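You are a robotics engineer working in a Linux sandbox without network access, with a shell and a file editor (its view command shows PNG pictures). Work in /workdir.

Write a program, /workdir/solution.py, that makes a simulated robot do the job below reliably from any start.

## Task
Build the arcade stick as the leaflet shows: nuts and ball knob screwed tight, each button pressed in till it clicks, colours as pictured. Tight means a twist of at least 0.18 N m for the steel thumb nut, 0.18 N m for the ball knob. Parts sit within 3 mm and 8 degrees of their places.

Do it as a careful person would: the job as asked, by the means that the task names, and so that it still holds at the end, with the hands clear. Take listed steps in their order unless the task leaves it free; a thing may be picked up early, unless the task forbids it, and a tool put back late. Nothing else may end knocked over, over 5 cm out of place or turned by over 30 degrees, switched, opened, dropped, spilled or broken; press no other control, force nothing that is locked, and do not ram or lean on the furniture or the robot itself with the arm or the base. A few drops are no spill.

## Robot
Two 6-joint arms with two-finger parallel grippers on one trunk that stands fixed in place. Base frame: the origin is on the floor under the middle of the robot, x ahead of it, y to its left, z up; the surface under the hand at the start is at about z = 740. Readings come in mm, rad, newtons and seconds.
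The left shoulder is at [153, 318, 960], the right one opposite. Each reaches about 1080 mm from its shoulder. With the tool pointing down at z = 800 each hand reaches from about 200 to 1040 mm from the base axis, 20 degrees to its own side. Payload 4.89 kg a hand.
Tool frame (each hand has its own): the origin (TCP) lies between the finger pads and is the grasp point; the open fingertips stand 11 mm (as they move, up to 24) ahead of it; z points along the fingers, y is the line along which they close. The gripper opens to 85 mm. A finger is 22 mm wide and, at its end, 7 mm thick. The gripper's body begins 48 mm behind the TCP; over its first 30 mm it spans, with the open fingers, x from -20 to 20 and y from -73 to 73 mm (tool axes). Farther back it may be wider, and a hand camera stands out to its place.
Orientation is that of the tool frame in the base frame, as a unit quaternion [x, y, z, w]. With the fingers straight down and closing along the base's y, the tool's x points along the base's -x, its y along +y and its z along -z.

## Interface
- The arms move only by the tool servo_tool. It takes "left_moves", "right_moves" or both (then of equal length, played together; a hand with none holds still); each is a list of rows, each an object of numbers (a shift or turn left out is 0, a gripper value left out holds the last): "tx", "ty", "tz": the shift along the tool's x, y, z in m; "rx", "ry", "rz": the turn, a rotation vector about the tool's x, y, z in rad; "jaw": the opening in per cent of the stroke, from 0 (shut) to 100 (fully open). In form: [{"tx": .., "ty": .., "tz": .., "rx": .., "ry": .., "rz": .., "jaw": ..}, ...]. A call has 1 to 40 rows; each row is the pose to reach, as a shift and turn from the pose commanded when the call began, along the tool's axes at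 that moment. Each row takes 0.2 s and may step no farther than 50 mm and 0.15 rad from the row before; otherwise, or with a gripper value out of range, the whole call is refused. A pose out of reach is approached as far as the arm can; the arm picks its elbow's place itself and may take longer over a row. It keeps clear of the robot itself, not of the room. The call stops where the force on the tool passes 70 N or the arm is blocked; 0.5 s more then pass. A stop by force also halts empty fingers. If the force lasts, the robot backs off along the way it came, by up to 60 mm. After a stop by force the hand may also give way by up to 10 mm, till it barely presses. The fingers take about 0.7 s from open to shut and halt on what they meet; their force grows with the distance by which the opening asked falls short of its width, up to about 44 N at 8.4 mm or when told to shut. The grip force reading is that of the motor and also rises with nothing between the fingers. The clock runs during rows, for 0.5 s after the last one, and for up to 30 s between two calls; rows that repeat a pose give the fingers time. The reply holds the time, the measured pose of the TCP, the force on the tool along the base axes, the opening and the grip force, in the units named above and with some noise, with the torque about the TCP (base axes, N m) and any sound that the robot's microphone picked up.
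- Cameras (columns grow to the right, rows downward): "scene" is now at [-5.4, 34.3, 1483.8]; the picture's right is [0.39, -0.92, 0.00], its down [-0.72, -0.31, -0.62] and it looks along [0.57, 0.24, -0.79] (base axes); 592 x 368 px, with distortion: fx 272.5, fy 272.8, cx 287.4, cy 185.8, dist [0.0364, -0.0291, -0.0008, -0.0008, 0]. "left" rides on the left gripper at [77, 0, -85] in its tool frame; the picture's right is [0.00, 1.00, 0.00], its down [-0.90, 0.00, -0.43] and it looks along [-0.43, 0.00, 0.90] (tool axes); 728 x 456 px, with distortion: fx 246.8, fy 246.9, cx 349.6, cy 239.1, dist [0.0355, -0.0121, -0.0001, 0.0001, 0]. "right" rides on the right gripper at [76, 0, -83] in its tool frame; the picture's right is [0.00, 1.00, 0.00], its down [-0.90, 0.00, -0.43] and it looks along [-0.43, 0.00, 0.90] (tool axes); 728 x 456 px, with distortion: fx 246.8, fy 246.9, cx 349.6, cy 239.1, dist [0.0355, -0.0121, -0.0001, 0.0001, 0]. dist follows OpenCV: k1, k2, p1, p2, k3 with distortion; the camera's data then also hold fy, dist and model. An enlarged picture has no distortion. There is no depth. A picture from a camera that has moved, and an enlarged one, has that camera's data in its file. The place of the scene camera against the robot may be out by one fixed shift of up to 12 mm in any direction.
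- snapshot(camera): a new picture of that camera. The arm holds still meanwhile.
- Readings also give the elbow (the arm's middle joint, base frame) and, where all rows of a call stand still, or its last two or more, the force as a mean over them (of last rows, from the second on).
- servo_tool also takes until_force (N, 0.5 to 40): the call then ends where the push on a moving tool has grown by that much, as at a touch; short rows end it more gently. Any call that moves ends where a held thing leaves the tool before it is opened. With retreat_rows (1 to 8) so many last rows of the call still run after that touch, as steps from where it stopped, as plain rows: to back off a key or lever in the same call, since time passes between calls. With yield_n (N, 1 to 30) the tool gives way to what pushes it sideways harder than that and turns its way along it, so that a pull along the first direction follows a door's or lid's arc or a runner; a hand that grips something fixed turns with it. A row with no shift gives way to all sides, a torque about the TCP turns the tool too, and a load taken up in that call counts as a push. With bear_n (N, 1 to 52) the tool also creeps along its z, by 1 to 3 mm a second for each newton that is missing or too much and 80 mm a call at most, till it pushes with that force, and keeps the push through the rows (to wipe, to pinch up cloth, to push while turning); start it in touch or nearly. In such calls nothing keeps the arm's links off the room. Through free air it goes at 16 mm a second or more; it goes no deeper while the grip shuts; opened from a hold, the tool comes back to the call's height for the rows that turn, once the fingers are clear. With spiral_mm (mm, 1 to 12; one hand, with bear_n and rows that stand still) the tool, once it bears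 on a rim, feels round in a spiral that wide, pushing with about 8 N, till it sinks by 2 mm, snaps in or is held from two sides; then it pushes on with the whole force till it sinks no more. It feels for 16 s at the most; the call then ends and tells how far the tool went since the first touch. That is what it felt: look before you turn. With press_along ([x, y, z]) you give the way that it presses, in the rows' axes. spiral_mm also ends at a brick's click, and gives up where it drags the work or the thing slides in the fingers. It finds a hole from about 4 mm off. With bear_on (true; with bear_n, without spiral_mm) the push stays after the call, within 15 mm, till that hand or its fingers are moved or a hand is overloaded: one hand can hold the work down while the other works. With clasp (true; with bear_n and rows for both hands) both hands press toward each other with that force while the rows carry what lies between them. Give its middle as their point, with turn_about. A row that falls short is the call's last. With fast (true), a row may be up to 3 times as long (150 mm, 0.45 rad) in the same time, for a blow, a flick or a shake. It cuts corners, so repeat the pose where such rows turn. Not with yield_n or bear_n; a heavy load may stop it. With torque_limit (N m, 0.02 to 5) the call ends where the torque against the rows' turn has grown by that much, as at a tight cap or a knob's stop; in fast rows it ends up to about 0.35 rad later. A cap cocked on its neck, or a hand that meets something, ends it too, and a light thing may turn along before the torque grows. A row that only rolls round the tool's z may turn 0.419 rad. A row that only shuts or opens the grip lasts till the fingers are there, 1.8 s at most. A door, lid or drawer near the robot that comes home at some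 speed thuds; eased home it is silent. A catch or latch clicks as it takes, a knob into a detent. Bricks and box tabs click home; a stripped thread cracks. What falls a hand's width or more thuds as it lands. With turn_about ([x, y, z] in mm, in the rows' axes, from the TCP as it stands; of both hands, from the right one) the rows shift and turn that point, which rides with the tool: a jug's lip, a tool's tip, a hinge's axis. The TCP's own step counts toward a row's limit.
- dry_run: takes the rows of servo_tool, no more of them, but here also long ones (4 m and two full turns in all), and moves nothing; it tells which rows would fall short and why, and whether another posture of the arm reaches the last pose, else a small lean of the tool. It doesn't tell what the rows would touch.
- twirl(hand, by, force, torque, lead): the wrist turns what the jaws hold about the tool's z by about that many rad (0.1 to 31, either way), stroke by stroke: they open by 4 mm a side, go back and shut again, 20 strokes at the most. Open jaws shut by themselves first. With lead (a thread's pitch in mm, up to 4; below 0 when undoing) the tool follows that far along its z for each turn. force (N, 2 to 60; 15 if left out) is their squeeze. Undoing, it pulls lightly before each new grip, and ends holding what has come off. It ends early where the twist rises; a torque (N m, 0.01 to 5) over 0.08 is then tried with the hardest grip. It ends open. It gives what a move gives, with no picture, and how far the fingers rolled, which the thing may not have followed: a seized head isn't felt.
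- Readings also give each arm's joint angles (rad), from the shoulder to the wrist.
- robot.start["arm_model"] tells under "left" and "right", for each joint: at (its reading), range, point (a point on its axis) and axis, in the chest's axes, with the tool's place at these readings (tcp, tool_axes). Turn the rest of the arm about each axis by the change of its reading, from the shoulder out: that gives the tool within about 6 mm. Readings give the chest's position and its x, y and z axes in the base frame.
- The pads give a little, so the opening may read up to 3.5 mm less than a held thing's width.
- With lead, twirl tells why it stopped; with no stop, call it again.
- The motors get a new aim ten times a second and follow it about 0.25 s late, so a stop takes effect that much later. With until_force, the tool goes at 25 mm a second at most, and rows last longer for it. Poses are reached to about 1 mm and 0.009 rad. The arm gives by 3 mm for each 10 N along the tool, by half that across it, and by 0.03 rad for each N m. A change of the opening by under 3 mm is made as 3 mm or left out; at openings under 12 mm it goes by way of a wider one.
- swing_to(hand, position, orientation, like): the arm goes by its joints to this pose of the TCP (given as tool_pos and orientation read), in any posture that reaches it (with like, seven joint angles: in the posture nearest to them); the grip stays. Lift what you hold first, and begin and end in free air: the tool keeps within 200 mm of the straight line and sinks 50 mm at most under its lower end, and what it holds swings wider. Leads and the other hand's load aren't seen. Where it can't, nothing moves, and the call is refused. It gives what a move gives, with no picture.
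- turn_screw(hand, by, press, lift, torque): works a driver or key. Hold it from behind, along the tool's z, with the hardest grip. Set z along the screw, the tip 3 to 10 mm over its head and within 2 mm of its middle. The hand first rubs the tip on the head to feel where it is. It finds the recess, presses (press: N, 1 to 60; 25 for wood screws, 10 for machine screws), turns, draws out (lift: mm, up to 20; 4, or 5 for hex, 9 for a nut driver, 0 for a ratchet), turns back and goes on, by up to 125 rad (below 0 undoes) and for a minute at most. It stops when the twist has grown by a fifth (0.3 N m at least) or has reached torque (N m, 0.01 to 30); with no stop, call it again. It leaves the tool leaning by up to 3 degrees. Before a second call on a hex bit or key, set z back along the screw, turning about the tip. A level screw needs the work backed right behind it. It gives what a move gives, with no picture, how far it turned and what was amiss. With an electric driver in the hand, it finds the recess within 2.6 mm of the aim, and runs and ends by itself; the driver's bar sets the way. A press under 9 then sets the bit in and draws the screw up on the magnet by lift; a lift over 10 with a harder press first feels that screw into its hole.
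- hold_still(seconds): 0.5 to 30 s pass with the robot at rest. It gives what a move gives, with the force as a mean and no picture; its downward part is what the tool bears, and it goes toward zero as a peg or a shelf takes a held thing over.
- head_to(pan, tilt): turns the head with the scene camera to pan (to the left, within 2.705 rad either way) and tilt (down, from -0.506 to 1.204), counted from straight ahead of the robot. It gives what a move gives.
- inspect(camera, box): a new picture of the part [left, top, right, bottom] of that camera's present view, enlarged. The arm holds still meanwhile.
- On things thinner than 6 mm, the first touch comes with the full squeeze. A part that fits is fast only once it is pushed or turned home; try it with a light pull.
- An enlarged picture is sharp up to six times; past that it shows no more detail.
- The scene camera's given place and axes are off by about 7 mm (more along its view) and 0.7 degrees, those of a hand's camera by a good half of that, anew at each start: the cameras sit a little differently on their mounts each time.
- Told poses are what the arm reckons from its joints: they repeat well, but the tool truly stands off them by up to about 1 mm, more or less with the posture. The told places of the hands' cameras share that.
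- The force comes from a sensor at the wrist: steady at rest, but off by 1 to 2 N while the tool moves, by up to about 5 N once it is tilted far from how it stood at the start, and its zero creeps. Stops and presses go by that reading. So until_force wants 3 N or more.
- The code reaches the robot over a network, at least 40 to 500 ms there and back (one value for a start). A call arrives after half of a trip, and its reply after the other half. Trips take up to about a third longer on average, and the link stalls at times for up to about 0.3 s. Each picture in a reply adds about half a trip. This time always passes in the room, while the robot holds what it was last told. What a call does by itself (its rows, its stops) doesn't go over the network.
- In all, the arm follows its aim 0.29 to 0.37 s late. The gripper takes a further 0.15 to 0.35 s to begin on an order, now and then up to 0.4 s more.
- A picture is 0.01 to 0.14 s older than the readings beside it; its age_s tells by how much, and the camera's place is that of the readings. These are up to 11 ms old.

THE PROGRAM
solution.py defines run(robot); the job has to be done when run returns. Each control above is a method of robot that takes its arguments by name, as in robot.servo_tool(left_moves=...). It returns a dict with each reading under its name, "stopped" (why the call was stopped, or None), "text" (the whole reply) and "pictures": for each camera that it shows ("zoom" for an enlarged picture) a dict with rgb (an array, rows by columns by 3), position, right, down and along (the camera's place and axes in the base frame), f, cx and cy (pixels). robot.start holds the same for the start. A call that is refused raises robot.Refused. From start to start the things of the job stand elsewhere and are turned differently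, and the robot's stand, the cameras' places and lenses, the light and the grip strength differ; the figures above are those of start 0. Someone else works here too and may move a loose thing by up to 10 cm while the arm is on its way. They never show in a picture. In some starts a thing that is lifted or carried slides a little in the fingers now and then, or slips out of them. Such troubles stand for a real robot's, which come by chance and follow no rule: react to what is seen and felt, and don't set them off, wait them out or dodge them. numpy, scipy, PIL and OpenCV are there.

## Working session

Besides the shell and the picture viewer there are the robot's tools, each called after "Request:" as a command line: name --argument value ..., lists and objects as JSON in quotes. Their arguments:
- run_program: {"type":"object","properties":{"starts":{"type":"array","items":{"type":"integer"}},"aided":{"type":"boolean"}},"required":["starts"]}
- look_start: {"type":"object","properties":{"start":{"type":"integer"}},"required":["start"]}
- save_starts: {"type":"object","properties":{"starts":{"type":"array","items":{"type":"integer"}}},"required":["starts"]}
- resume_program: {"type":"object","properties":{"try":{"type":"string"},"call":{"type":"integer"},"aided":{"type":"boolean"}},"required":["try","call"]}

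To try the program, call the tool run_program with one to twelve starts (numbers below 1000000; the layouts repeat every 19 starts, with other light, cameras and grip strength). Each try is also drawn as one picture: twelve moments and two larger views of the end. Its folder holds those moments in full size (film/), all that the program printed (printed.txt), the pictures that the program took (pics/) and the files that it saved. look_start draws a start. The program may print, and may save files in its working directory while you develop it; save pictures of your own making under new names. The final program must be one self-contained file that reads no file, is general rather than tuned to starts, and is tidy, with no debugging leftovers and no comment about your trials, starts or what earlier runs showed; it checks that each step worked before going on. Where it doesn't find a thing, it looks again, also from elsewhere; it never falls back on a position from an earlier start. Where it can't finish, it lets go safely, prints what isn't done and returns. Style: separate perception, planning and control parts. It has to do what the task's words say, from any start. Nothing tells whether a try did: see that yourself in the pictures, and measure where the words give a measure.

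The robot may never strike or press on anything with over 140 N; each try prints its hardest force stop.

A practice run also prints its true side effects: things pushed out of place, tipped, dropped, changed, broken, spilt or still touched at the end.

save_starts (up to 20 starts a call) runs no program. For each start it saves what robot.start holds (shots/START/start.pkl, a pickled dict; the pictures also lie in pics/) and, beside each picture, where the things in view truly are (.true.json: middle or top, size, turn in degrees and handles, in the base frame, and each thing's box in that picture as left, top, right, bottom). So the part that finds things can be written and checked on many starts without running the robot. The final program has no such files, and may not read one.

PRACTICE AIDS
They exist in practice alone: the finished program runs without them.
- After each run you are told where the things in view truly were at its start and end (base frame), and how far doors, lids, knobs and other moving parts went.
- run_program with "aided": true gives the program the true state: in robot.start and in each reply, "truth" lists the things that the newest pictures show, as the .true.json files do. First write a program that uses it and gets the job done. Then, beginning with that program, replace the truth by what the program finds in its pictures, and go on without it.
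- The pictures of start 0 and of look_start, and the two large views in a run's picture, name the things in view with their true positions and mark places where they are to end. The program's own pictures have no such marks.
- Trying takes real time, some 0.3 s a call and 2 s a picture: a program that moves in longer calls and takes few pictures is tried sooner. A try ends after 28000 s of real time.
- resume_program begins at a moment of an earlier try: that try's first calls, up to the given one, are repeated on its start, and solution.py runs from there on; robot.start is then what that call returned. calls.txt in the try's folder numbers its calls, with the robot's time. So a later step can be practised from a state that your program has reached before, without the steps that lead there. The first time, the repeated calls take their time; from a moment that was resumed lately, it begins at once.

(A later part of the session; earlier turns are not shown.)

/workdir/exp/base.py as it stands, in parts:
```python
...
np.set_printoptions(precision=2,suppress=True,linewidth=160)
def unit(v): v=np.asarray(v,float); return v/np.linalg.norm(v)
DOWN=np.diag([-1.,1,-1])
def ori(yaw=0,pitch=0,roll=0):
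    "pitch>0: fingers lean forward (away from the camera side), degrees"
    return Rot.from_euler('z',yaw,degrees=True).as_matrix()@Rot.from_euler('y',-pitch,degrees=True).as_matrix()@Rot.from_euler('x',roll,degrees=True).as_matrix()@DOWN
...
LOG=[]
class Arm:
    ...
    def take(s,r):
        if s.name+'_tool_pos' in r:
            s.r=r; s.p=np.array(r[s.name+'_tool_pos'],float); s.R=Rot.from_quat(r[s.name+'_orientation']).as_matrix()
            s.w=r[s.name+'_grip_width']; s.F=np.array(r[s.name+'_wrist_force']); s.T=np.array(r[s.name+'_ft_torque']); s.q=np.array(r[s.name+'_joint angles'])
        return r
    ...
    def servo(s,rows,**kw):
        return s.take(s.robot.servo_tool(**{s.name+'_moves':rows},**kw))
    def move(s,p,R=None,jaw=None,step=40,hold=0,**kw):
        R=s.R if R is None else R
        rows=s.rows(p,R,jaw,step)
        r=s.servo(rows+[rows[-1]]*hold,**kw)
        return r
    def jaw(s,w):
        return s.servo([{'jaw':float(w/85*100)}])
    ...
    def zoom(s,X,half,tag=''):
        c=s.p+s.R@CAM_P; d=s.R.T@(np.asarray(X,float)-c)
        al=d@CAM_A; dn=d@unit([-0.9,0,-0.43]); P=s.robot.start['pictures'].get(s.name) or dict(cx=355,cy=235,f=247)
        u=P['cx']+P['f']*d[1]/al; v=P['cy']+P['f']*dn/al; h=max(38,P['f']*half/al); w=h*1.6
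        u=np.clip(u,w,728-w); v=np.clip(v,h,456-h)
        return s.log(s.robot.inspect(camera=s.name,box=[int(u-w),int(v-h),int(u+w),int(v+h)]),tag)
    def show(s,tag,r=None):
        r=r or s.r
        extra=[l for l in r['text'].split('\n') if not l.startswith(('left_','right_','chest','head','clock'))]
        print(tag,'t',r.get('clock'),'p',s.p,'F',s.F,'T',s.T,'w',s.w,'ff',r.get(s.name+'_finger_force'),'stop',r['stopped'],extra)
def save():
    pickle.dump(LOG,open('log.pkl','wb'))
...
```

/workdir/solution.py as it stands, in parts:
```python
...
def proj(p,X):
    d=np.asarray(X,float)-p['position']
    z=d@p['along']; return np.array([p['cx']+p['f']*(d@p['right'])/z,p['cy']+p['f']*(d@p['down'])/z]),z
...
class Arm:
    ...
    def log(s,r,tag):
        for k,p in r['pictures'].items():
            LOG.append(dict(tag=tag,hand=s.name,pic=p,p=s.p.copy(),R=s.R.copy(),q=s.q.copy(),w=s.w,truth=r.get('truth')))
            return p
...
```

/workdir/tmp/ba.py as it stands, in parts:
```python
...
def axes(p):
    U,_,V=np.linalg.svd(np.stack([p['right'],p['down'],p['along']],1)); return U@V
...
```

View /workdir/tmp/a.png

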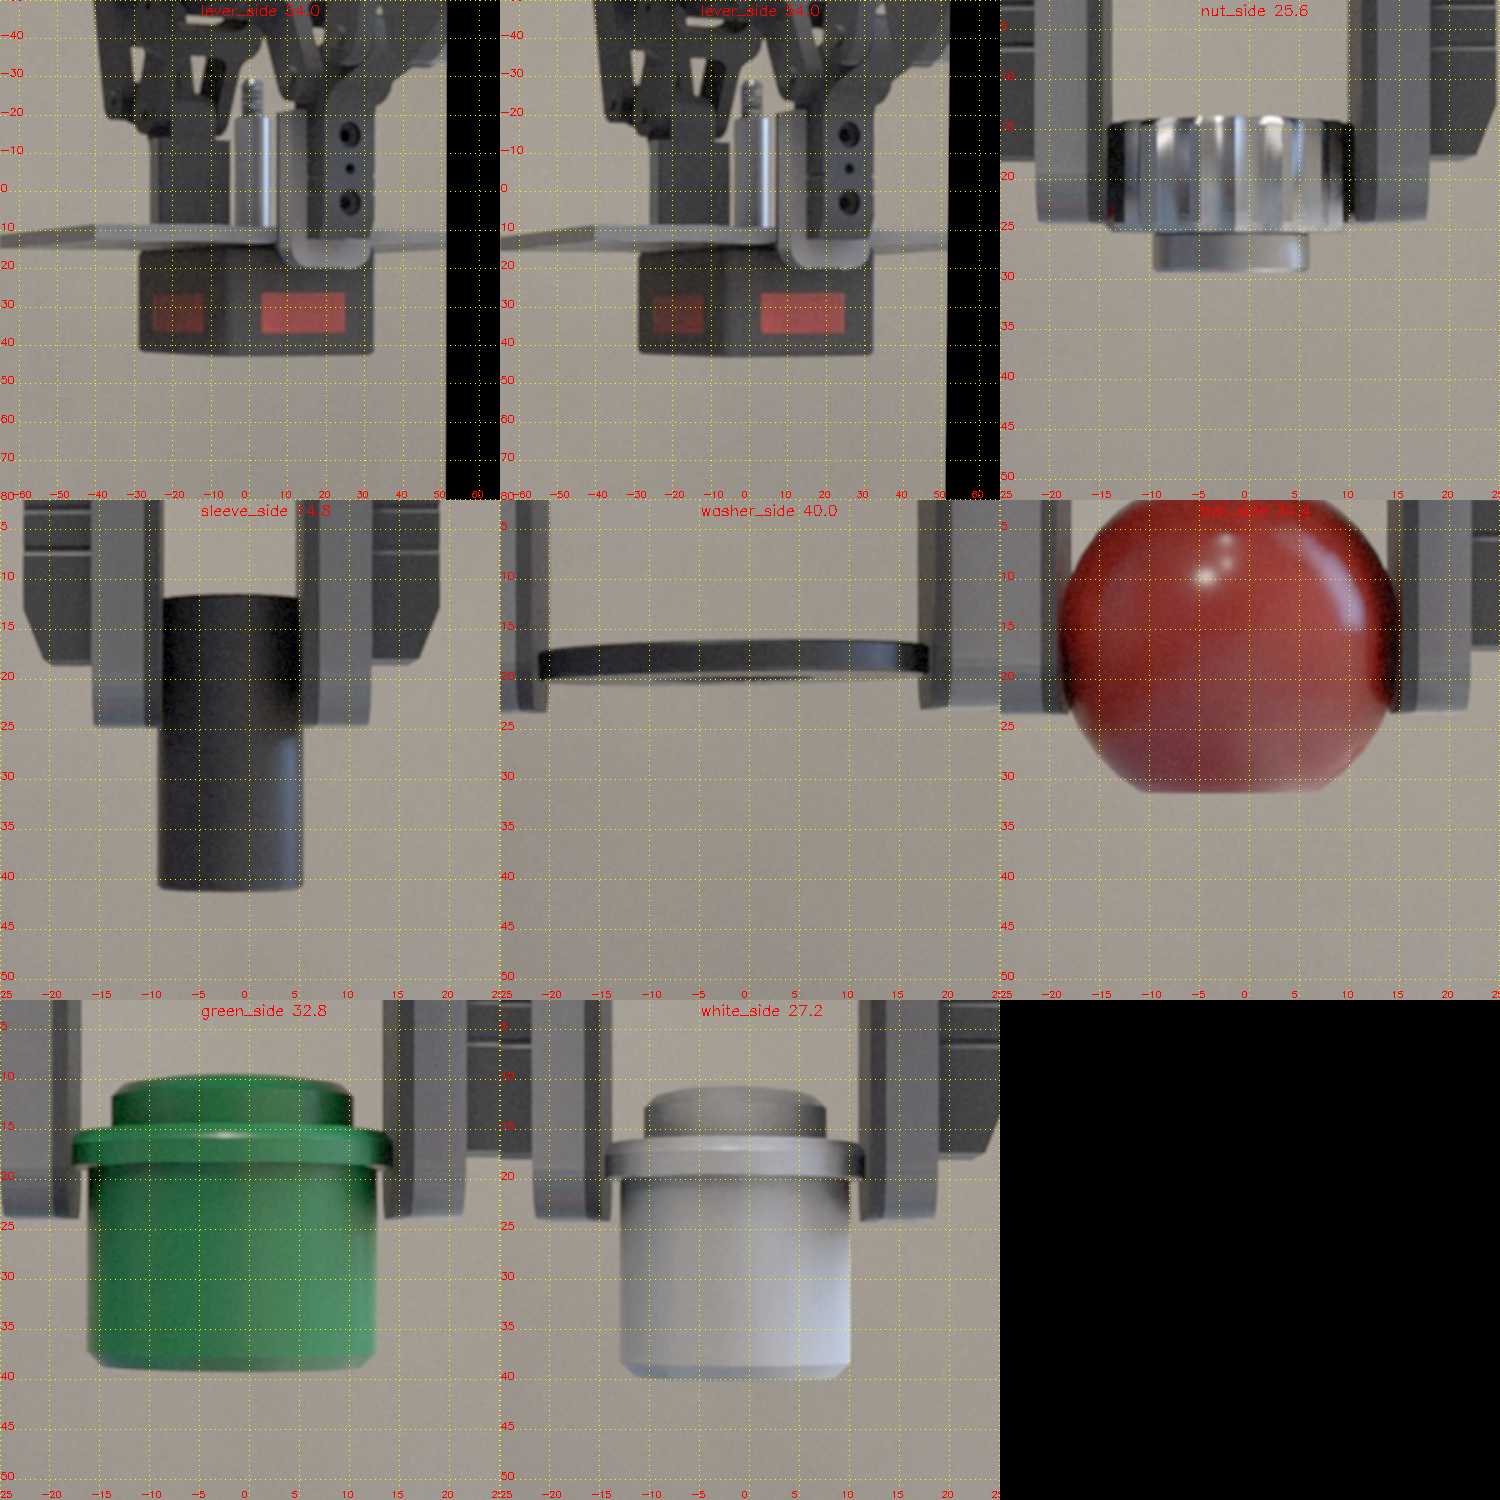

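```bash
cd /workdir
mkdir -p src; cat > src/00_head.py <<'E'
"""Builds the arcade stick that the leaflet shows.

Lengths are in mm, angles in rad, poses are 4x4 matrices in the robot's base frame.
The file has five parts: geometry helpers, the product, perception, planning and control, and the job itself.
"""
from dataclasses import dataclass, field

import cv2
import numpy as np
from scipy.spatial.transform import Rotation

# ======================================================================================================================
# Geometry helpers
# ======================================================================================================================

EX, EY, UP = np.eye(3)
DEG = np.pi / 180


def unit(v):
    v = np.asarray(v, float)
    return v / np.maximum(np.linalg.norm(v, axis=-1, keepdims=True), 1e-12)


def norm(v):
    return np.linalg.norm(v, axis=-1)


def angle(a, b):
    return float(np.arccos(np.clip(unit(a) @ unit(b), -1, 1)))


def turn(rotvec):
    return Rotation.from_rotvec(np.array(rotvec, float)).as_matrix()


def rotvec_of(matrix):
    return Rotation.from_matrix(matrix[:3, :3]).as_rotvec()


def pose(position=(0, 0, 0), rotation=np.eye(3)):
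    result = np.eye(4)
    result[:3, :3], result[:3, 3] = rotation, position
    return result


def inverse(frame):
    return pose(-frame[:3, 3] @ frame[:3, :3], frame[:3, :3].T)


def apply(frame, points):
    return np.asarray(points, float) @ frame[:3, :3].T + frame[:3, 3]


def shifted(frame, shift):
    """The pose moved by a shift given in the base frame."""
    return pose(frame[:3, 3] + shift, frame[:3, :3])


def along(frame, distance):
    """The pose moved along its own z axis."""
    return shifted(frame, frame[:3, 2] * distance)


def turned_about(frame, rotvec, point):
    rotation = turn(rotvec)
    return pose(point + rotation @ (frame[:3, 3] - point), rotation @ frame[:3, :3])


def swing(a, b):
    """Rotation vector of the shortest turn from direction a to direction b."""
    axis = np.cross(a, b)
    if norm(axis) < 1e-9:
        axis = np.cross(a, EX if abs(a[0]) < 0.9 else EY)
    return unit(axis) * angle(a, b)


def heading(yaw, tilt=np.pi / 2):
    """The direction that leans by tilt from the vertical towards yaw."""
    return np.array([np.sin(tilt) * np.cos(yaw), np.sin(tilt) * np.sin(yaw), np.cos(tilt)])


def yaw_of(frame):
    return float(np.arctan2(frame[1, 0], frame[0, 0]))


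def box_corners(low, high):
    return np.array([[x, y, z] for x in (low[0], high[0]) for y in (low[1], high[1]) for z in (low[2], high[2])], float)


E
cat > src/10_shapes.py <<'E'
# ======================================================================================================================
# The product: shapes of the parts and their places
# ======================================================================================================================

def circle(radius, centre, count=32):
    """Points and tangents of a level circle, running anticlockwise."""
    a = (np.arange(count) + 0.5) * 2 * np.pi / count
    radial = np.stack([np.cos(a), np.sin(a), 0 * a], 1)
    return radial * radius + centre, np.cross(UP, radial)


def segment(start, end, spacing):
    start, end = np.array(start, float), np.array(end, float)
    count = max(1, int(round(norm(end - start) / spacing)))
    share = (np.arange(count)[:, None] + 0.5) / count
    return start + share * (end - start), np.tile(unit(end - start), (count, 1))


def rectangle(half_x, half_y, centre, spacing):
    corners = np.array([[-half_x, -half_y, 0], [half_x, -half_y, 0], [half_x, half_y, 0], [-half_x, half_y, 0]]) + centre
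    return joined([segment(corners[i], corners[(i + 1) % 4], spacing) for i in range(4)])


def joined(curves):
    return np.vstack([c[0] for c in curves]), np.vstack([c[1] for c in curves])


def behind_box(points, eye, low, high):
    """Which points are hidden from the eye by an axis-parallel box."""
    ray = eye - points
    ray[np.abs(ray) < 1e-9] = 1e-9
    a, b = (np.asarray(low) - points) / ray, (np.asarray(high) - points) / ray
    enter, leave = np.minimum(a, b).max(1), np.maximum(a, b).min(1)
    return (enter < leave) & (leave > 0) & (enter < 1)


class Turned:
    """A solid of revolution, given by its (radius, height) profile from the foot up, and the circles that show as edges."""

    RAY_STEPS = np.array([0.7, 1.4, 2.2, 3.2, 4.5, 6, 8, 10.5, 13, 16, 19, 22, 25, 28, 32])

    def __init__(self, profile, edges, bore=0.0, spacing=2.0):
        self.profile = np.array(profile, float)
        self.radius, self.height, self.bore, self.spacing = self.profile[:, 0].max(), self.profile[-1, 1], bore, spacing
        self.middle = np.array([0, 0, self.height / 2])
        self.edges = joined([circle(r, [0, 0, z], max(12, int(2 * np.pi * r / spacing))) for r, z in edges])
        self.rings = [circle(r, [0, 0, z], 24)[0] for r, z in self.profile]
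        self.hull = np.vstack(self.rings)

    def hides(self, points, eye):
        samples = points[:, None] + unit(eye - points)[:, None] * self.RAY_STEPS[:, None]
        r, z = np.hypot(samples[..., 0], samples[..., 1]), samples[..., 2]
        wall = np.interp(z, self.profile[:, 1] + np.arange(len(self.profile)) * 1e-4, self.profile[:, 0])
        return ((z > 0.05) & (z < self.height - 0.05) & (r < wall - 0.05) & (r > self.bore + 0.05)).any(1)

    def flanks(self, eye):
        """The lines along which the view grazes the side walls."""
        lines, distance, bearing = [], max(np.hypot(eye[0], eye[1]), 1e-6), np.arctan2(eye[1], eye[0])
        for (r0, z0), (r1, z1) in zip(self.profile[:-1], self.profile[1:]):
            if z1 - z0 < self.spacing:
                continue
            cosine = (r0 + (r1 - r0) * (eye[2] - z0) / (z1 - z0)) / distance
            if abs(cosine) < 0.7:
                for side in (-1, 1):
                    radial = heading(bearing + side * np.arccos(cosine))
                    lines.append(segment(radial * r0 + UP * z0, radial * r1 + UP * z1, self.spacing))
        return lines

    def outline(self, eye):
        points, tangents = joined([self.edges] + self.flanks(eye))
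        seen = ~self.hides(points, eye)
        return points[seen], tangents[seen]

    def pieces(self):
        """Convex point sets that together make the solid."""
        return [np.vstack(pair) for pair in zip(self.rings[:-1], self.rings[1:])]


class Ball(Turned):
    """A sphere with a flat foot and a threaded hole in it."""

    def __init__(self, radius, height, hole):
        z = height * (1 - np.cos(np.linspace(0.35, np.pi, 12))) / 2
        z[0] = 0
        super().__init__(np.stack([np.sqrt(np.maximum(radius ** 2 - (z - height + radius) ** 2, 0)), z], 1), [(hole, 0)])
        self.radius, self.hole, self.middle = radius, hole, np.array([0, 0, height - radius])

    def outline(self, eye):
        distance = norm(eye - self.middle)
        depth = self.radius ** 2 / distance
        points, tangents = circle(np.sqrt(self.radius ** 2 - depth ** 2), [0, 0, depth], 64)
        rotation = turn(swing(UP, unit(eye - self.middle)))
        points, tangents = points @ rotation.T + self.middle, tangents @ rotation.T
        round_part = points[:, 2] > 0
        curves = [(points[round_part], tangents[round_part])]
        if -unit(eye)[2] > 0.25:
            curves.append(circle(self.hole, [0, 0, 0], 20))
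        return joined(curves)


class LeverUnit:
    """A switch box under a plate with two stud holes, and the shaft on top. The plate's long side runs along y."""

    BOX, BOX_HEIGHT, HALF_WIDTH, HALF_LENGTH, PLATE_TOP, HOLE_PITCH, HOLE = 21.5, 28.0, 27.0, 60.0, 32.0, 46.0, 3.6
    shaft = Turned([(4.9, 0), (4.9, 30), (3, 30), (3, 39), (2.2, 40)], [(4.9, 0), (4.9, 30), (2.2, 40)])
    height = PLATE_TOP + shaft.height
    radius = float(np.hypot(HALF_WIDTH, HALF_LENGTH))
    middle = np.array([0, 0, PLATE_TOP - 2])

    def __init__(self):
        top = np.array([0, 0, self.PLATE_TOP])
        holes = [circle(self.HOLE, top + side * self.HOLE_PITCH * EY, 16) for side in (-1, 1)]
        self.edges = joined([rectangle(self.HALF_WIDTH, self.HALF_LENGTH, top, 4)] + holes)
        self.lower_edges = rectangle(self.HALF_WIDTH, self.HALF_LENGTH, [0, 0, self.BOX_HEIGHT], 8)
        self.plate = ([-self.HALF_WIDTH, -self.HALF_LENGTH, self.BOX_HEIGHT], [self.HALF_WIDTH, self.HALF_LENGTH, self.PLATE_TOP])
        self.box = ([-self.BOX, -self.BOX, 0], [self.BOX, self.BOX, self.BOX_HEIGHT])
        self.hull = np.vstack(self.pieces())

    def outline(self, eye):
        top = UP * self.PLATE_TOP
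        shaft_points, shaft_tangents = self.shaft.outline(eye - top)
        points, tangents = joined([self.edges, self.lower_edges, (shaft_points + top, shaft_tangents)])
        seen = ~behind_box(points, eye, np.add(self.plate[0], 0.1), np.add(self.plate[1], -0.1))
        return points[seen], tangents[seen]

    def pieces(self):
        return [box_corners(*self.plate), box_corners(*self.box), self.shaft.hull + UP * self.PLATE_TOP]


def button_shape(rim):
    body, cap = rim - 1.8, rim - 4.2
    return Turned([(body - 1.5, 0), (body, 1.5), (body, 20), (rim, 20), (rim, 22.7), (rim - 1.3, 23.5), (cap, 23.5), (cap, 27.2),
                   (cap - 2, 28.5), (0, 29)],
                  [(body, 1.5), (rim, 20), (rim, 22.7), (cap, 23.5), (cap, 27.2)])


LEVER = LeverUnit()
NUT = Turned([(8, 0), (8, 4), (12.6, 4), (12.6, 15)], [(12.6, 4), (12.6, 15), (3.7, 15), (3.7, 0), (8, 0)], bore=3.7, spacing=1.1)
SLEEVE = Turned([(7.25, 0), (7.25, 29.5)], [(7.25, 0), (7.25, 29.5), (5.2, 29.5), (5.2, 0)], bore=5.2, spacing=1.3)
WASHER = Turned([(20, 0), (20, 3)], [(20, 0), (20, 3), (8, 3), (8, 0)], bore=8)
BALL = Ball(17.5, 32.2, 3.0)
BIG_BUTTON, SMALL_BUTTON = button_shape(16.5), button_shape(13.5)

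E
cat > src/20_fit.py <<'E'
# ======================================================================================================================
# Perception: pictures and the fitting of shapes to their edges
# ======================================================================================================================

def fingertip(opening):
    """How far the fingertips stand ahead of the TCP."""
    return float(np.interp(opening, [0, 20, 30, 45, 60, 85], [24.2, 24.2, 23.6, 22, 19, 11]))


def finger_boxes(opening):
    """The pads, finger backs and knuckles as boxes in the tool frame."""
    tip, half = fingertip(opening), opening / 2
    boxes = []
    for width, inner, outer, back, front in ((11, 0, 7.3, 37.5, 0), (7.5, 7, 13.5, 38, 6), (14, 0, 33, 58, 37)):
        boxes.append(([-width, half + inner, tip - back], [width, half + outer, tip - front]))
        boxes.append(([-width, -half - outer, tip - back], [width, -half - inner, tip - front]))
    return boxes


def told_camera(picture):
    u, _, vt = np.linalg.svd(np.stack([picture["right"], picture["down"], picture["along"]], 1))
    return pose(picture["position"], u @ vt)


class View:
    """An undistorted picture of a hand camera, with the poses of camera and tool."""

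    def __init__(self, picture, mount, fix, opening):
        self.told = told_camera(picture)
        self.tool, self.camera, self.opening = self.told @ inverse(mount), self.told @ fix, opening
        self.rgb, self.f, self.centre = picture["rgb"], float(picture["f"]), np.array([picture["cx"], picture["cy"]], float)
        self.size = np.array(self.rgb.shape[1::-1])
        self.tensors = {}

    @property
    def eye(self):
        return self.camera[:3, 3]

    def project(self, points):
        local = (points - self.eye) @ self.camera[:3, :3]
        return local[..., :2] / np.maximum(local[..., 2:], 1e-3) * self.f + self.centre

    def ray(self, pixels):
        flat = (np.asarray(pixels, float) - self.centre) / self.f
        return unit(np.concatenate([flat, np.ones_like(flat[..., :1])], -1) @ self.camera[:3, :3].T)

    def on_level(self, pixels, z):
        ray = self.ray(pixels)
        return self.eye + ray * ((z - self.eye[2]) / np.minimum(ray[..., 2:], -1e-3))

    def pixel_size(self, point):
        return float((point - self.eye) @ self.camera[:3, 2]) / self.f

    def shows(self, points, margin=3):
        """Which points lie inside the picture and are not hidden by the fingers."""
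        pixels = self.project(points)
        seen = ((pixels > margin) & (pixels < self.size - 1 - margin)).all(1)
        to_tool = inverse(self.tool)
        local, eye = apply(to_tool, points), apply(to_tool, self.eye)
        for low, high in finger_boxes(self.opening):
            seen &= ~behind_box(local, eye, np.add(low, -0.4), np.add(high, 0.4))
        return seen

    def tensor(self, blur):
        """The structure tensor of the colour gradient, and the gradient of the grain, at a blur given in pixels."""
        blur = float(2 ** (np.round(2 * np.log2(np.clip(blur, 1.0, 6))) / 2))
        if blur not in self.tensors:
            image = cv2.GaussianBlur(np.sqrt(self.rgb.astype(np.float32) + 8), (0, 0), blur)
            gx, gy = (cv2.Sobel(image, cv2.CV_32F, dx, 1 - dx, scale=blur / 8) for dx in (1, 0))
            tensor = np.dstack([(gx * gx).sum(2), (gx * gy).sum(2), (gy * gy).sum(2)])
            self.tensors[blur] = tensor, float(np.median(np.sqrt(tensor[::4, ::4, 0] + tensor[::4, ::4, 2])))
        return self.tensors[blur]

    def edge_profiles(self, points, tangents, offsets, blur):
        """For each point of an outline: the way across it, and the strength of like-running edges at offsets that way."""
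        across = unit(np.cross(tangents, points - self.eye))
        pixels = self.project(points[:, None] + across[:, None] * offsets[:, None]).astype(np.float32)
        tensor, grain = self.tensor(blur)
        j = cv2.remap(tensor, pixels[..., 0], pixels[..., 1], cv2.INTER_LINEAR)
        way = unit(self.project(points + 0.1 * tangents) - self.project(points))
        c, s = way[:, :1], way[:, 1:]
        lengthwise = np.maximum(j[..., 0] * c * c + 2 * j[..., 1] * c * s + j[..., 2] * s * s, 0)
        crosswise = np.maximum(j[..., 0] + j[..., 2] - lengthwise, 0)
        return across, np.maximum(np.sqrt(crosswise) - 1.3 * np.sqrt(lengthwise), 0) / (1.5 * grain + 0.04)


def visible_outline(shape, frame, view):
    points, tangents = shape.outline(apply(inverse(frame), view.eye))
    points, tangents = apply(frame, points), tangents @ frame[:3, :3].T
    seen = view.shows(points)
    return points[seen], tangents[seen]


def match_edges(shape, frame, view, reach):
    """Outline points, the way across the outline, the offset of the likeliest edge within reach, and trust in it."""
    points, tangents = visible_outline(shape, frame, view)
    if len(points) < 4:
        return np.zeros((0, 3)), np.zeros((0, 3)), np.zeros(0), np.zeros(0)
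    pixel = view.pixel_size(points.mean(0))
    reach = max(reach, 2 * pixel)
    offsets = np.linspace(-reach, reach, 21)
    across, strength = view.edge_profiles(points, tangents, offsets, max(reach / 7, 0.16) / pixel)
    before, middle, after = strength[:, :-2], strength[:, 1:-1], strength[:, 2:]
    merit = ((middle >= before) & (middle > after)) * middle / (middle + 2) * np.exp(-(offsets[1:-1] / reach) ** 2 * 1.5)
    rows, best = np.arange(len(points)), merit.argmax(1)
    a, b, c = before[rows, best], middle[rows, best], after[rows, best]
    offset = offsets[best + 1] + (offsets[1] - offsets[0]) * np.clip(0.5 * (a - c) / (a - 2 * b + c - 1e-9), -0.5, 0.5)
    return points, across, offset, (merit[rows, best] > 0) * b * b / (b * b + 1)


def support_of(shape, frame, views, slack=0.35):
    """How much of the outline lies on edges of the pictures, from 0 to 1."""
    scores = []
    for view in views:
        points, _, offset, trust = match_edges(shape, frame, view, 2.5 * slack)
        if len(points):
            scores.append(trust * np.exp(-0.5 * (offset / max(slack, 0.8 * view.pixel_size(points.mean(0)))) ** 2))
    return float(np.concatenate(scores).mean()) if scores else 0.0


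def fit(shape, frame, views, reaches=(3, 2, 1.2, 0.7), shift_spread=(20, 20, 20), turn_spread=(0.5, 0.5, 0.5), axes=np.eye(3)):
    """Moves a shape till its outline lies on the pictures' edges.

    The spreads tell how far, along and about the given axes, the shape may be from its first pose.
    """
    first, centre = frame, apply(frame, shape.middle)
    stiffness = np.zeros((6, 6))
    stiffness[:3, :3] = axes @ np.diag(1 / np.square(shift_spread)) @ axes.T
    stiffness[3:, 3:] = axes @ np.diag(1 / np.square(turn_spread)) @ axes.T
    for reach in reaches:
        for _ in range(2):
            points, across, offset, trust = (np.concatenate(c) for c in zip(*[match_edges(shape, frame, v, reach) for v in views]))
            if len(points) < 10:
                return frame
            middle = apply(frame, shape.middle)
            slope = np.hstack([across, np.cross(points - middle, across)])
            drift = np.concatenate([middle - centre, rotvec_of(frame @ first.T * np.pad(np.ones((3, 3)), (0, 1)) if False else frame[:3, :3] @ first[:3, :3].T)])
            step = np.zeros(6)
            for tolerance in (0.6, 0.35, 0.25):
                weight = trust / (1 + ((offset - slope @ step) / (tolerance * reach)) ** 2) ** 2 / (0.6 * reach) ** 2
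                step = np.linalg.solve(slope.T * weight @ slope + stiffness, slope.T @ (weight * offset) - stiffness @ drift)
            frame = shifted(turned_about(frame, step[3:], middle), step[:3])
    return frame


E
sed -i 's/rotvec_of(frame @ first.T \* np.pad(np.ones((3, 3)), (0, 1)) if False else frame\[:3, :3\] @ first\[:3, :3\].T)/rotvec_of(frame @ inverse(first))/' src/20_fit.py
cat > dev.py <<'E'
import glob,pickle,sys,time
import numpy as np
np.set_printoptions(precision=2,suppress=True,linewidth=170)
for _f in sorted(glob.glob('/workdir/src/*.py')): exec(compile(open(_f).read(),_f,'exec'))
def overlay(view,items,crop=None):
    im=(255*(view.rgb/255.)**0.7).astype('u1').copy()
    for shape,frame in items:
        P,_=visible_outline(shape,frame,view)
        for q in view.project(P): cv2.circle(im,tuple(int(round(x*4)) for x in q),5,(255,0,255),-1,cv2.LINE_AA,2)
    return im
def sheet(ims,out='/workdir/tmp/a.png',cols=3,w=500):
    h=int(w*456/728); cells=[]
    for im in ims:
        s=min(w/im.shape[1],h/im.shape[0]); r=cv2.resize(im,(int(im.shape[1]*s),int(im.shape[0]*s)),interpolation=cv2.INTER_AREA)
        c=np.zeros((h,w,3),'u1'); c[:r.shape[0],:r.shape[1]]=r if r.ndim==3 else r[...,None]; cells.append(c)
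    while len(cells)%cols: cells.append(cells[0]*0)
    cv2.imwrite(out,np.vstack([np.hstack(cells[i:i+cols]) for i in range(0,len(cells),cols)])[...,::-1])
def label(im,text,at=(4,20),s=0.6):
    cv2.putText(im,text,(int(at[0]),int(at[1])),0,s,(0,0,0),3); cv2.putText(im,text,(int(at[0]),int(at[1])),0,s,(255,255,0),1); return im
E
cat > tmp/t1.py <<'E'
exec(open('/workdir/dev.py').read())
L=pickle.load(open('runs/007_start2/log.pkl','rb'))
st=pickle.load(open('shots/2/start.pkl','rb'))
mount=inverse(pose(st['left_tool_pos'],Rotation.from_quat(st['left_orientation']).as_matrix()))@told_camera(st['pictures']['left'])
print(mount)
fix=pose([0,1.46,2.3],turn(np.array([-0.085,-0.35,-0.08])/100))
ims=[]
for name,shape,c,yaw in (('lever',LEVER,[753,716,752],4),('nut',NUT,[583,773,752],0),('sleeve',SLEEVE,[633,804,740],0),('washer',WASHER,[621,669,764],0),('ball',BALL,[498,729,752],0),('green',BIG_BUTTON,[519,104,752],0),('white',SMALL_BUTTON,[586,180,752],0)):
    V=[View(e['pic'],mount,fix,e['w']) for e in L if e['tag']==name]
    t=time.time(); F=fit(shape,pose(c,turn(UP*yaw*DEG)),V)
    print(name,F[:3,3],F[:3,2],round(support_of(shape,F,V),2),round(time.time()-t,2))
    H=[View(e['pic'],mount,fix,e['w']) for e in L if e['tag']==name+'_hand'][0]
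    g=fit(shape,shifted(F,[0,0,100]),[H]); print('   hand',(inverse(H.tool)@g)[:3,3],(inverse(H.tool)@g)[:3,2],'exp',(inverse(H.tool)@shifted(F,[0,0,100]))[:3,3],round(support_of(shape,g,[H]),2))
    ims+=[overlay(v,[(shape,F)]) for v in V]+[overlay(H,[(shape,g)])]
sheet(ims[:12]); sheet(ims[12:],'tmp/b.png')
E
python3 tmp/t1.py
```

```text
[[ -0.    -0.9   -0.43  76.7 ]
 [  1.    -0.    -0.     0.1 ]
 [  0.    -0.43   0.9  -83.7 ]
 [  0.     0.     0.     1.  ]]
lever [753.61 715.49 750.19] [0. 0. 1.] 0.62 0.17
   hand [-0.09 -0.35 43.86] [-0.    0.01 -1.  ] exp [ 0.53 -0.41 44.66] 0.6
nut [583.19 771.99 750.24] [0.04 0.06 1.  ] 0.51 0.23
   hand [-1.9  -0.53 32.88] [-0.06  0.02 -1.  ] exp [-0.14 -0.99 29.86] 0.55
sleeve [633.33 803.28 738.93] [0.01 0.   1.  ] 0.72 0.24
   hand [ 0.06 -0.23 42.33] [-0.01  0.   -1.  ] exp [-0.21 -0.73 42.52] 0.78
washer [621.24 668.6  762.63] [0. 0. 1.] 0.8 0.2
   hand [-0.4 -0.1 21.5] [ 0.01 -0.01 -1.  ] exp [ 0.29 -0.09 20.93] 0.81
ball [498.32 728.67 751.32] [-0.  0.  1.] 0.87 0.21
   hand [-0.9  -0.17 32.64] [-0.  0. -1.] exp [-0.65 -0.05 31.36] 0.96
green [519.52 103.64 750.96] [-0.02 -0.    1.  ] 0.81 0.22
   hand [-0.94 -0.25 39.84] [ 0.01  0.01 -1.  ] exp [-0.3  -0.22 40.35] 0.77
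white [586.25 179.65 751.4 ] [-0.01 -0.01  1.  ] 0.84 0.21
   hand [-0.07 -0.26 40.7 ] [ 0.02  0.   -1.  ] exp [-0.14 -0.38 40.14] 0.66
```

View /workdir/tmp/a.png

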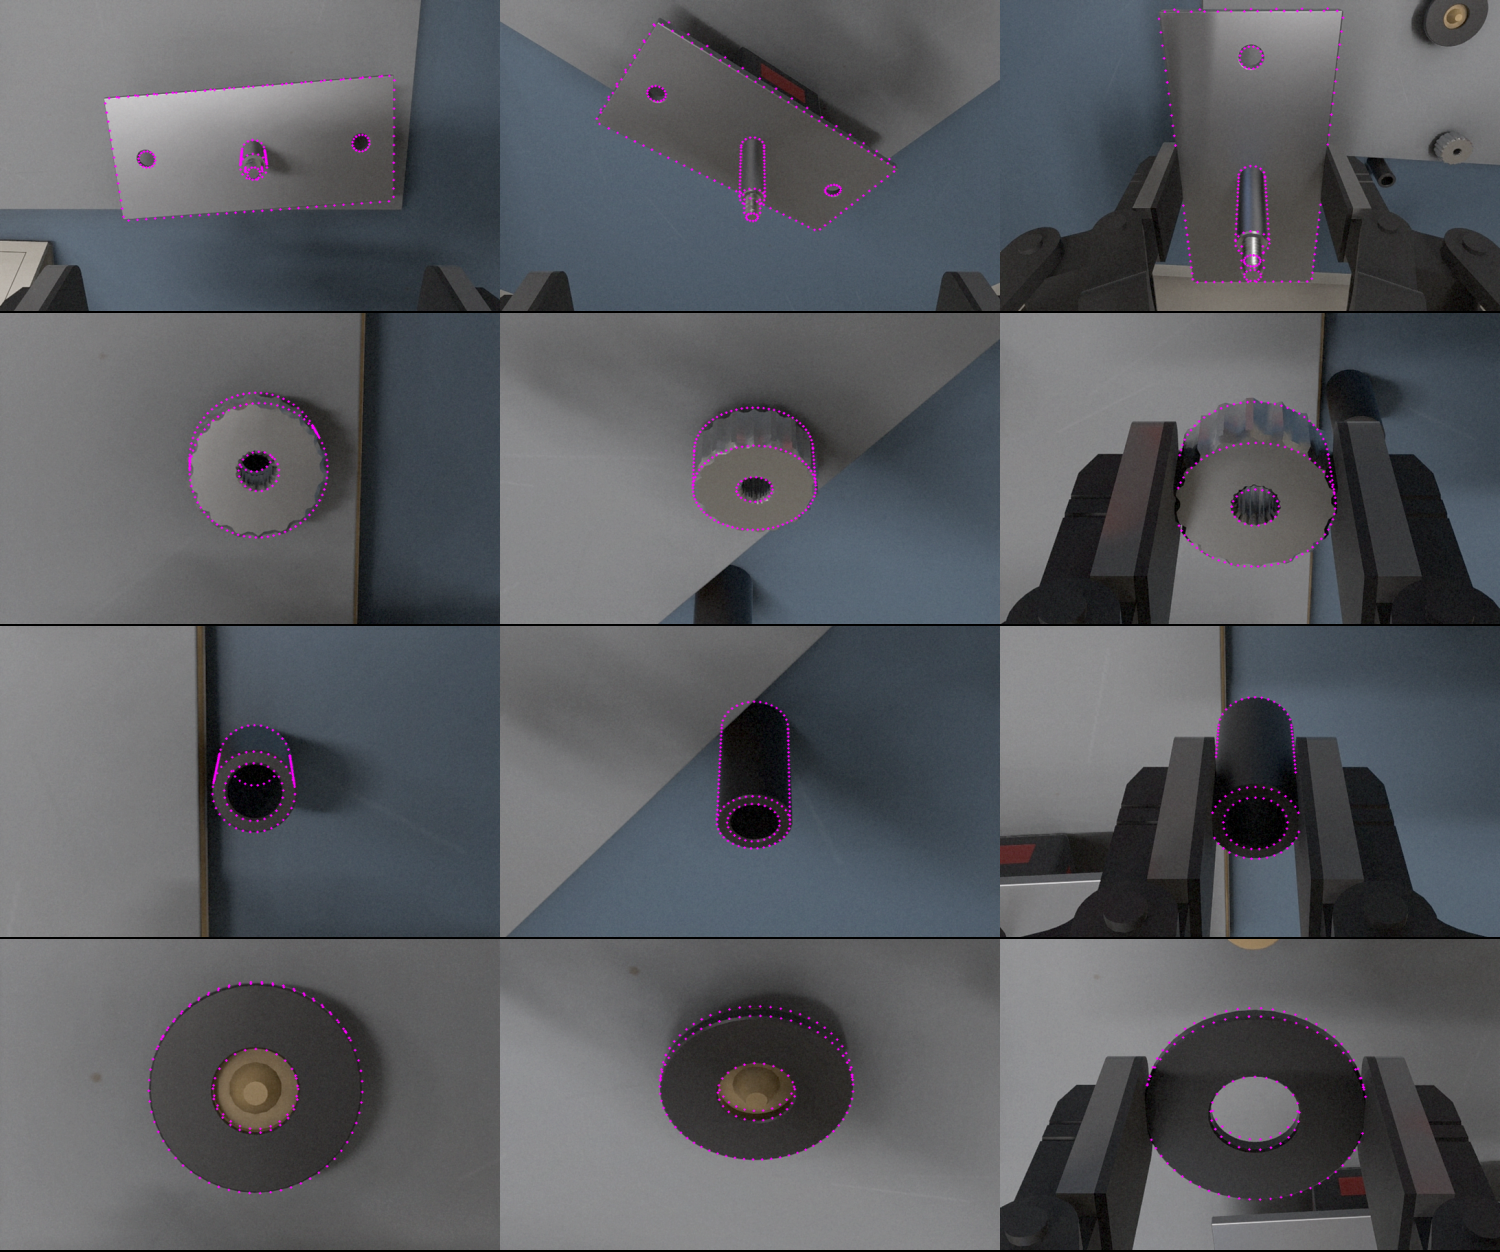

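View /workdir/tmp/b.png

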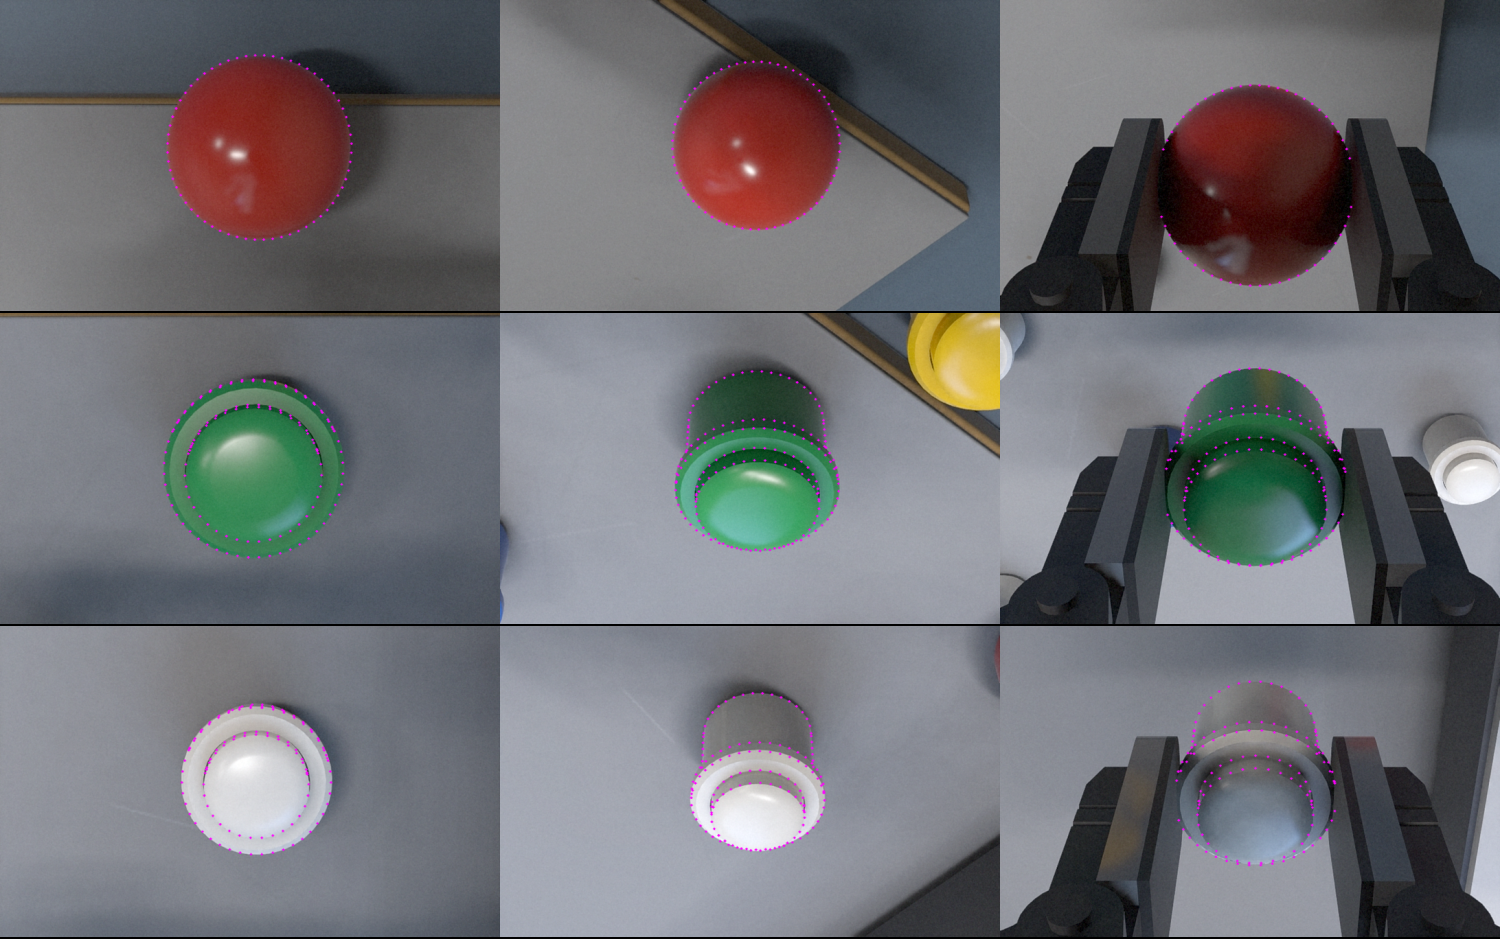

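```bash
cd /workdir; python3 - <<'E'
s=open('exp/base.py').read()
s=s.replace("def unit(v): v=np.asarray(v,float); return v/np.linalg.norm(v)\n","")
s=s.replace("if not l.startswith(('left_','right_','chest','head','clock'))","if not l.startswith(('left_','right_','chest','head','clock','left joints'))")
open('exp/base2.py','w').write(s)
E
cat > exp/m0.py <<'E'
MOUNT=pose([76.7,0.1,-83.7],Rot.from_rotvec(np.radians([-19.93,-20.04,88.45])).as_matrix())
FIX=pose([0,1.46,2.3],turn(np.array([-0.085,-0.35,-0.08])/100))
CASE=pose([611,393.55,801.2],turn(UP*-90.1*DEG))
def pick(L,C,w,ztip,yaw,squeeze=4):
    R=ori(yaw); G=np.array([C[0],C[1],ztip+fingertip(w)])
    L.move([L.p[0],L.p[1],910]); L.move([C[0],C[1],910],R,jaw=w+14); L.move(G+[0,0,10],R); L.move(G,R,hold=1)
    L.jaw(w-squeeze); L.show('grip'); L.move([G[0],G[1],910],R,step=30)
def goto(L,p,R):
    L.move(p,R); L.move(p,R,hold=1)
def inhand(L,shape,z,half,yaw=0):
    pic=L.zoom(L.p+L.R[:,2]*25,half,'hand'); v=View(pic,MOUNT,FIX,L.w)
    g=v.tool@pose([0,0,z],turn(EY*np.pi)@turn(UP*yaw))
    g=fit(shape,g,[v],shift_spread=(1,1,.15),turn_spread=(.03,.03,.03)); h=inverse(v.tool)@g; print('inhand',h[:3,3],h[:3,2],support_of(shape,g,[v])); return h
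def down(L,dz,force,step=2,**kw):
    n=int(np.ceil(dz/step)); return L.servo([{'tz':dz*(i+1)/n/1000} for i in range(n)],until_force=force,**kw)
def still(L,tag=''):
    L.take(L.robot.hold_still(seconds=0.5)); L.show(tag)
def truth(L,X,name,half=60):
    L.zoom(X,half,'chk'); print([ (t['centre'],t['yaw'],t['tilt'],t['foot_top_z']) for t in LOG[-1]['truth'] if name in t['name'] or 'case' in t['name']])
E
cat > exp/m1.py <<'E'
def run(robot):
    L=Arm(robot,'left'); Rr=Arm(robot,'right')
    Rr.move([400,-500,1100])
    pick(L,[753.4,715.7],54,777.5,94)
    S=apply(CASE,[-92,-5,0]); R=ori(-0.1)
    goto(L,[S[0],S[1],900],R)
    h=inhand(L,LEVER,777.5+fingertip(54)-752,50,np.pi/2)
    P=S-R@(h[:3,3]*[1,1,0]); zt=801.2+fingertip(54)
    goto(L,[P[0],P[1],zt+34],R); down(L,36,8,3); L.show('lever down'); still(L)
    L.jaw(66); L.move([P[0],P[1],920]); truth(L,S,'lever')
    pick(L,[583.2,772.6],26,758,0)
    S=apply(CASE,[-92,-5-46,0]); R=ori(0)
    goto(L,[S[0],S[1],880],R)
    h=inhand(L,NUT,6+fingertip(26),22)
    P=S-R@(h[:3,3]*[1,1,0]); 
    goto(L,[P[0],P[1],818+h[2,3]+4],R); L.zoom(S+[0,0,15],35); down(L,12,4,1); L.show('nut down'); still(L); print('nut foot',L.p[2]-h[2,3])
    L.zoom(S+[0,0,15],35)
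    for i in range(4):
        L.take(robot.twirl(hand='left',by=[3,10,31,31][i],force=15,torque=0.3,lead=1.0)); L.show('twirl'); print(L.q)
        truth(L,S+[0,0,15],'nut',35)
    save()
E
cat src/00*.py src/10*.py src/20*.py exp/base2.py exp/m0.py exp/m1.py > solution.py
```

```text
(no output)
```

Request:
run_program --starts '[2]' --aided true

```text
start 2: the program ran to its end; ended at 232 s after 40 calls; force stops 0; side effects: none; picture: runs/008_start2/film.png
truly, at the start (base frame, mm): arcade stick case middle [611.0, 394.0, 785.0], turned -90.0 degrees; lever unit middle [753.0, 716.0, 788.0], turned 4.0 degrees; shaft sleeve middle [633.0, 804.0, 755.0], turned 82.0 degrees; dust washer middle [621.0, 669.0, 765.0], turned -90.0 degrees; steel thumb nut middle [480.0, 533.0, 752.0], turned -57.0 degrees; steel thumb nut middle [583.0, 773.0, 759.0], turned -99.0 degrees; ball knob middle [498.0, 729.0, 768.0], turned 37.0 degrees; blue arcade button middle [594.0, 69.0, 766.0], turned 165.0 degrees; red arcade button middle [451.0, 319.0, 754.0], turned -10.0 degrees; yellow arcade button middle [740.0, -40.0, 754.0], turned 6.0 degrees; green arcade button middle [519.0, 104.0, 766.0], turned -119.0 degrees; green arcade button middle [731.0, 516.0, 766.0], turned -159.0 degrees; yellow arcade button middle [468.0, 121.0, 754.0], turned -17.0 degrees; red arcade button middle [528.0, 213.0, 766.0], turned -88.0 degrees; blue arcade button middle [474.0, -17.0, 754.0], turned 129.0 degrees; small white button middle [586.0, 180.0, 766.0], turned -95.0 degrees
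truly, at the end (base frame, mm): arcade stick case middle [611.0, 394.0, 785.0], turned -90.0 degrees; lever unit middle [606.0, 486.0, 810.0], turned -90.0 degrees; shaft sleeve middle [633.0, 804.0, 755.0], turned 82.0 degrees; dust washer middle [621.0, 669.0, 765.0], turned -90.0 degrees; steel thumb nut middle [480.0, 533.0, 752.0], turned -56.0 degrees; steel thumb nut middle [560.0, 486.0, 813.0], turned -123.0 degrees; ball knob middle [498.0, 729.0, 768.0], turned 37.0 degrees; blue arcade button middle [594.0, 69.0, 766.0], turned 165.0 degrees; red arcade button middle [451.0, 319.0, 754.0], turned -10.0 degrees; yellow arcade button middle [740.0, -40.0, 754.0], turned 6.0 degrees; green arcade button middle [519.0, 104.0, 766.0], turned -119.0 degrees; green arcade button middle [731.0, 516.0, 766.0], turned -159.0 degrees; yellow arcade button middle [468.0, 121.0, 754.0], turned -17.0 degrees; red arcade button middle [528.0, 213.0, 766.0], turned -88.0 degrees; blue arcade button middle [474.0, -17.0, 754.0], turned 129.0 degrees; small white button middle [586.0, 180.0, 766.0], turned -95.0 degrees
nged by as much as was asked; the commanded pose now lies on the row's line, as far along as the tool got"]
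 t 28.7 p [605.7 485.5 822.3] F [-0.9  3.   0. ] T [-0.01  0.02 -0.08] w 54.0 ff 22.6 stop None []
[([611.0, 394.0, 785.0], -90.0, 0, [752.0, 818.0]), ([606.0, 486.0, 810.0], -90.0, 0, [774.0, 846.0])]
grip t 41.2 p [583.4 772.5 781. ] F [-0.2  0.4  0.3] T [-0.06 -0.02  0.02] w 25.6 ff 18.1 stop None []
inhand [ 0.6  -0.09 29.85] [-0.01  0.01 -1.  ] 0.5481897238672215
nut down t 53.8 p [561.3 485.9 841.2] F [0.1 0.3 0.3] T [-0.02 -0.02  0.02] w 25.2 ff 16.1 stop stopped in row 12 (left hand): the force on the tool changed by as much as was asked; the commanded pose now lies on the row's line, as far along as the tool got ["stopped in row 12 (left hand): the force on the tool changed by as much as was asked; the commanded pose now lies on the row's line, as far along as the tool got"]
 t 55.1 p [561.3 485.9 841.2] F [-0.1  0.1  0.5] T [-0.02 -0.03  0.05] w 25.2 ff 17.6 stop None []
nut foot 811.3497968008074
twirl t 73.7 p [559.3 486.2 840.9] F [ 0.  -0.1  0.2] T [ 0.    0.01 -0.01] w 38.0 ff 0.0 stop None ['fingers rolled: 3.002', 'strokes: 3']
[-0.4   0.28  0.    2.11  2.39  1.57 -1.31]
[([611.0, 394.0, 785.0], -90.0, 0, [752.0, 818.0]), ([480.0, 533.0, 752.0], -56.0, 55, [735.0, 770.0]), ([560.0, 486.0, 819.0], 84.0, 0, [811.0, 826.0])]
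twirl t 116.0 p [559.7 485.7 839.4] F [ 0.3  0.1 -0.2] T [-0.04  0.06  0.01] w 38.0 ff 0.1 stop None ['fingers rolled: 10.001', 'strokes: 4']
[-0.4   0.28  0.    2.12  2.41  1.57 -1.89]
[([611.0, 394.0, 785.0], -90.0, 0, [752.0, 818.0]), ([480.0, 533.0, 752.0], -56.0, 54, [735.0, 770.0]), ([560.0, 486.0, 817.0], -130.0, 0, [810.0, 825.0])]
twirl t 181.8 p [560.4 485.6 836.9] F [-0.1  0.3 -0.1] T [-0.06  0.    0.02] w 38.0 ff 0.0 stop None ['fingers rolled: 16.406', 'strokes: 6']
[-0.41  0.29  0.    2.11  2.39  1.56 -2.59]
[([611.0, 394.0, 785.0], -90.0, 0, [752.0, 818.0]), ([480.0, 533.0, 752.0], -56.0, 53, [735.0, 769.0]), ([560.0, 486.0, 815.0], 10.0, 0, [807.0, 822.0])]
twirl t 231.5 p [559.9 486.2 836. ] F [ 0.   0.1 -0.2] T [-0.03  0.01  0.  ] w 38.4 ff 0.1 stop the twist at the wrist rose to the torque asked for ['fingers rolled: 8.43', 'strokes: 5', 'stopped: the twist at the wrist rose to the torque asked for']
[-0.41  0.29  0.    2.12  2.4   1.55 -0.73]
[([611.0, 394.0, 785.0], -90.0, 0, [752.0, 818.0]), ([480.0, 533.0, 752.0], -56.0, 52, [735.0, 769.0]), ([560.0, 486.0, 813.0], -123.0, 0, [806.0, 821.0])]
```

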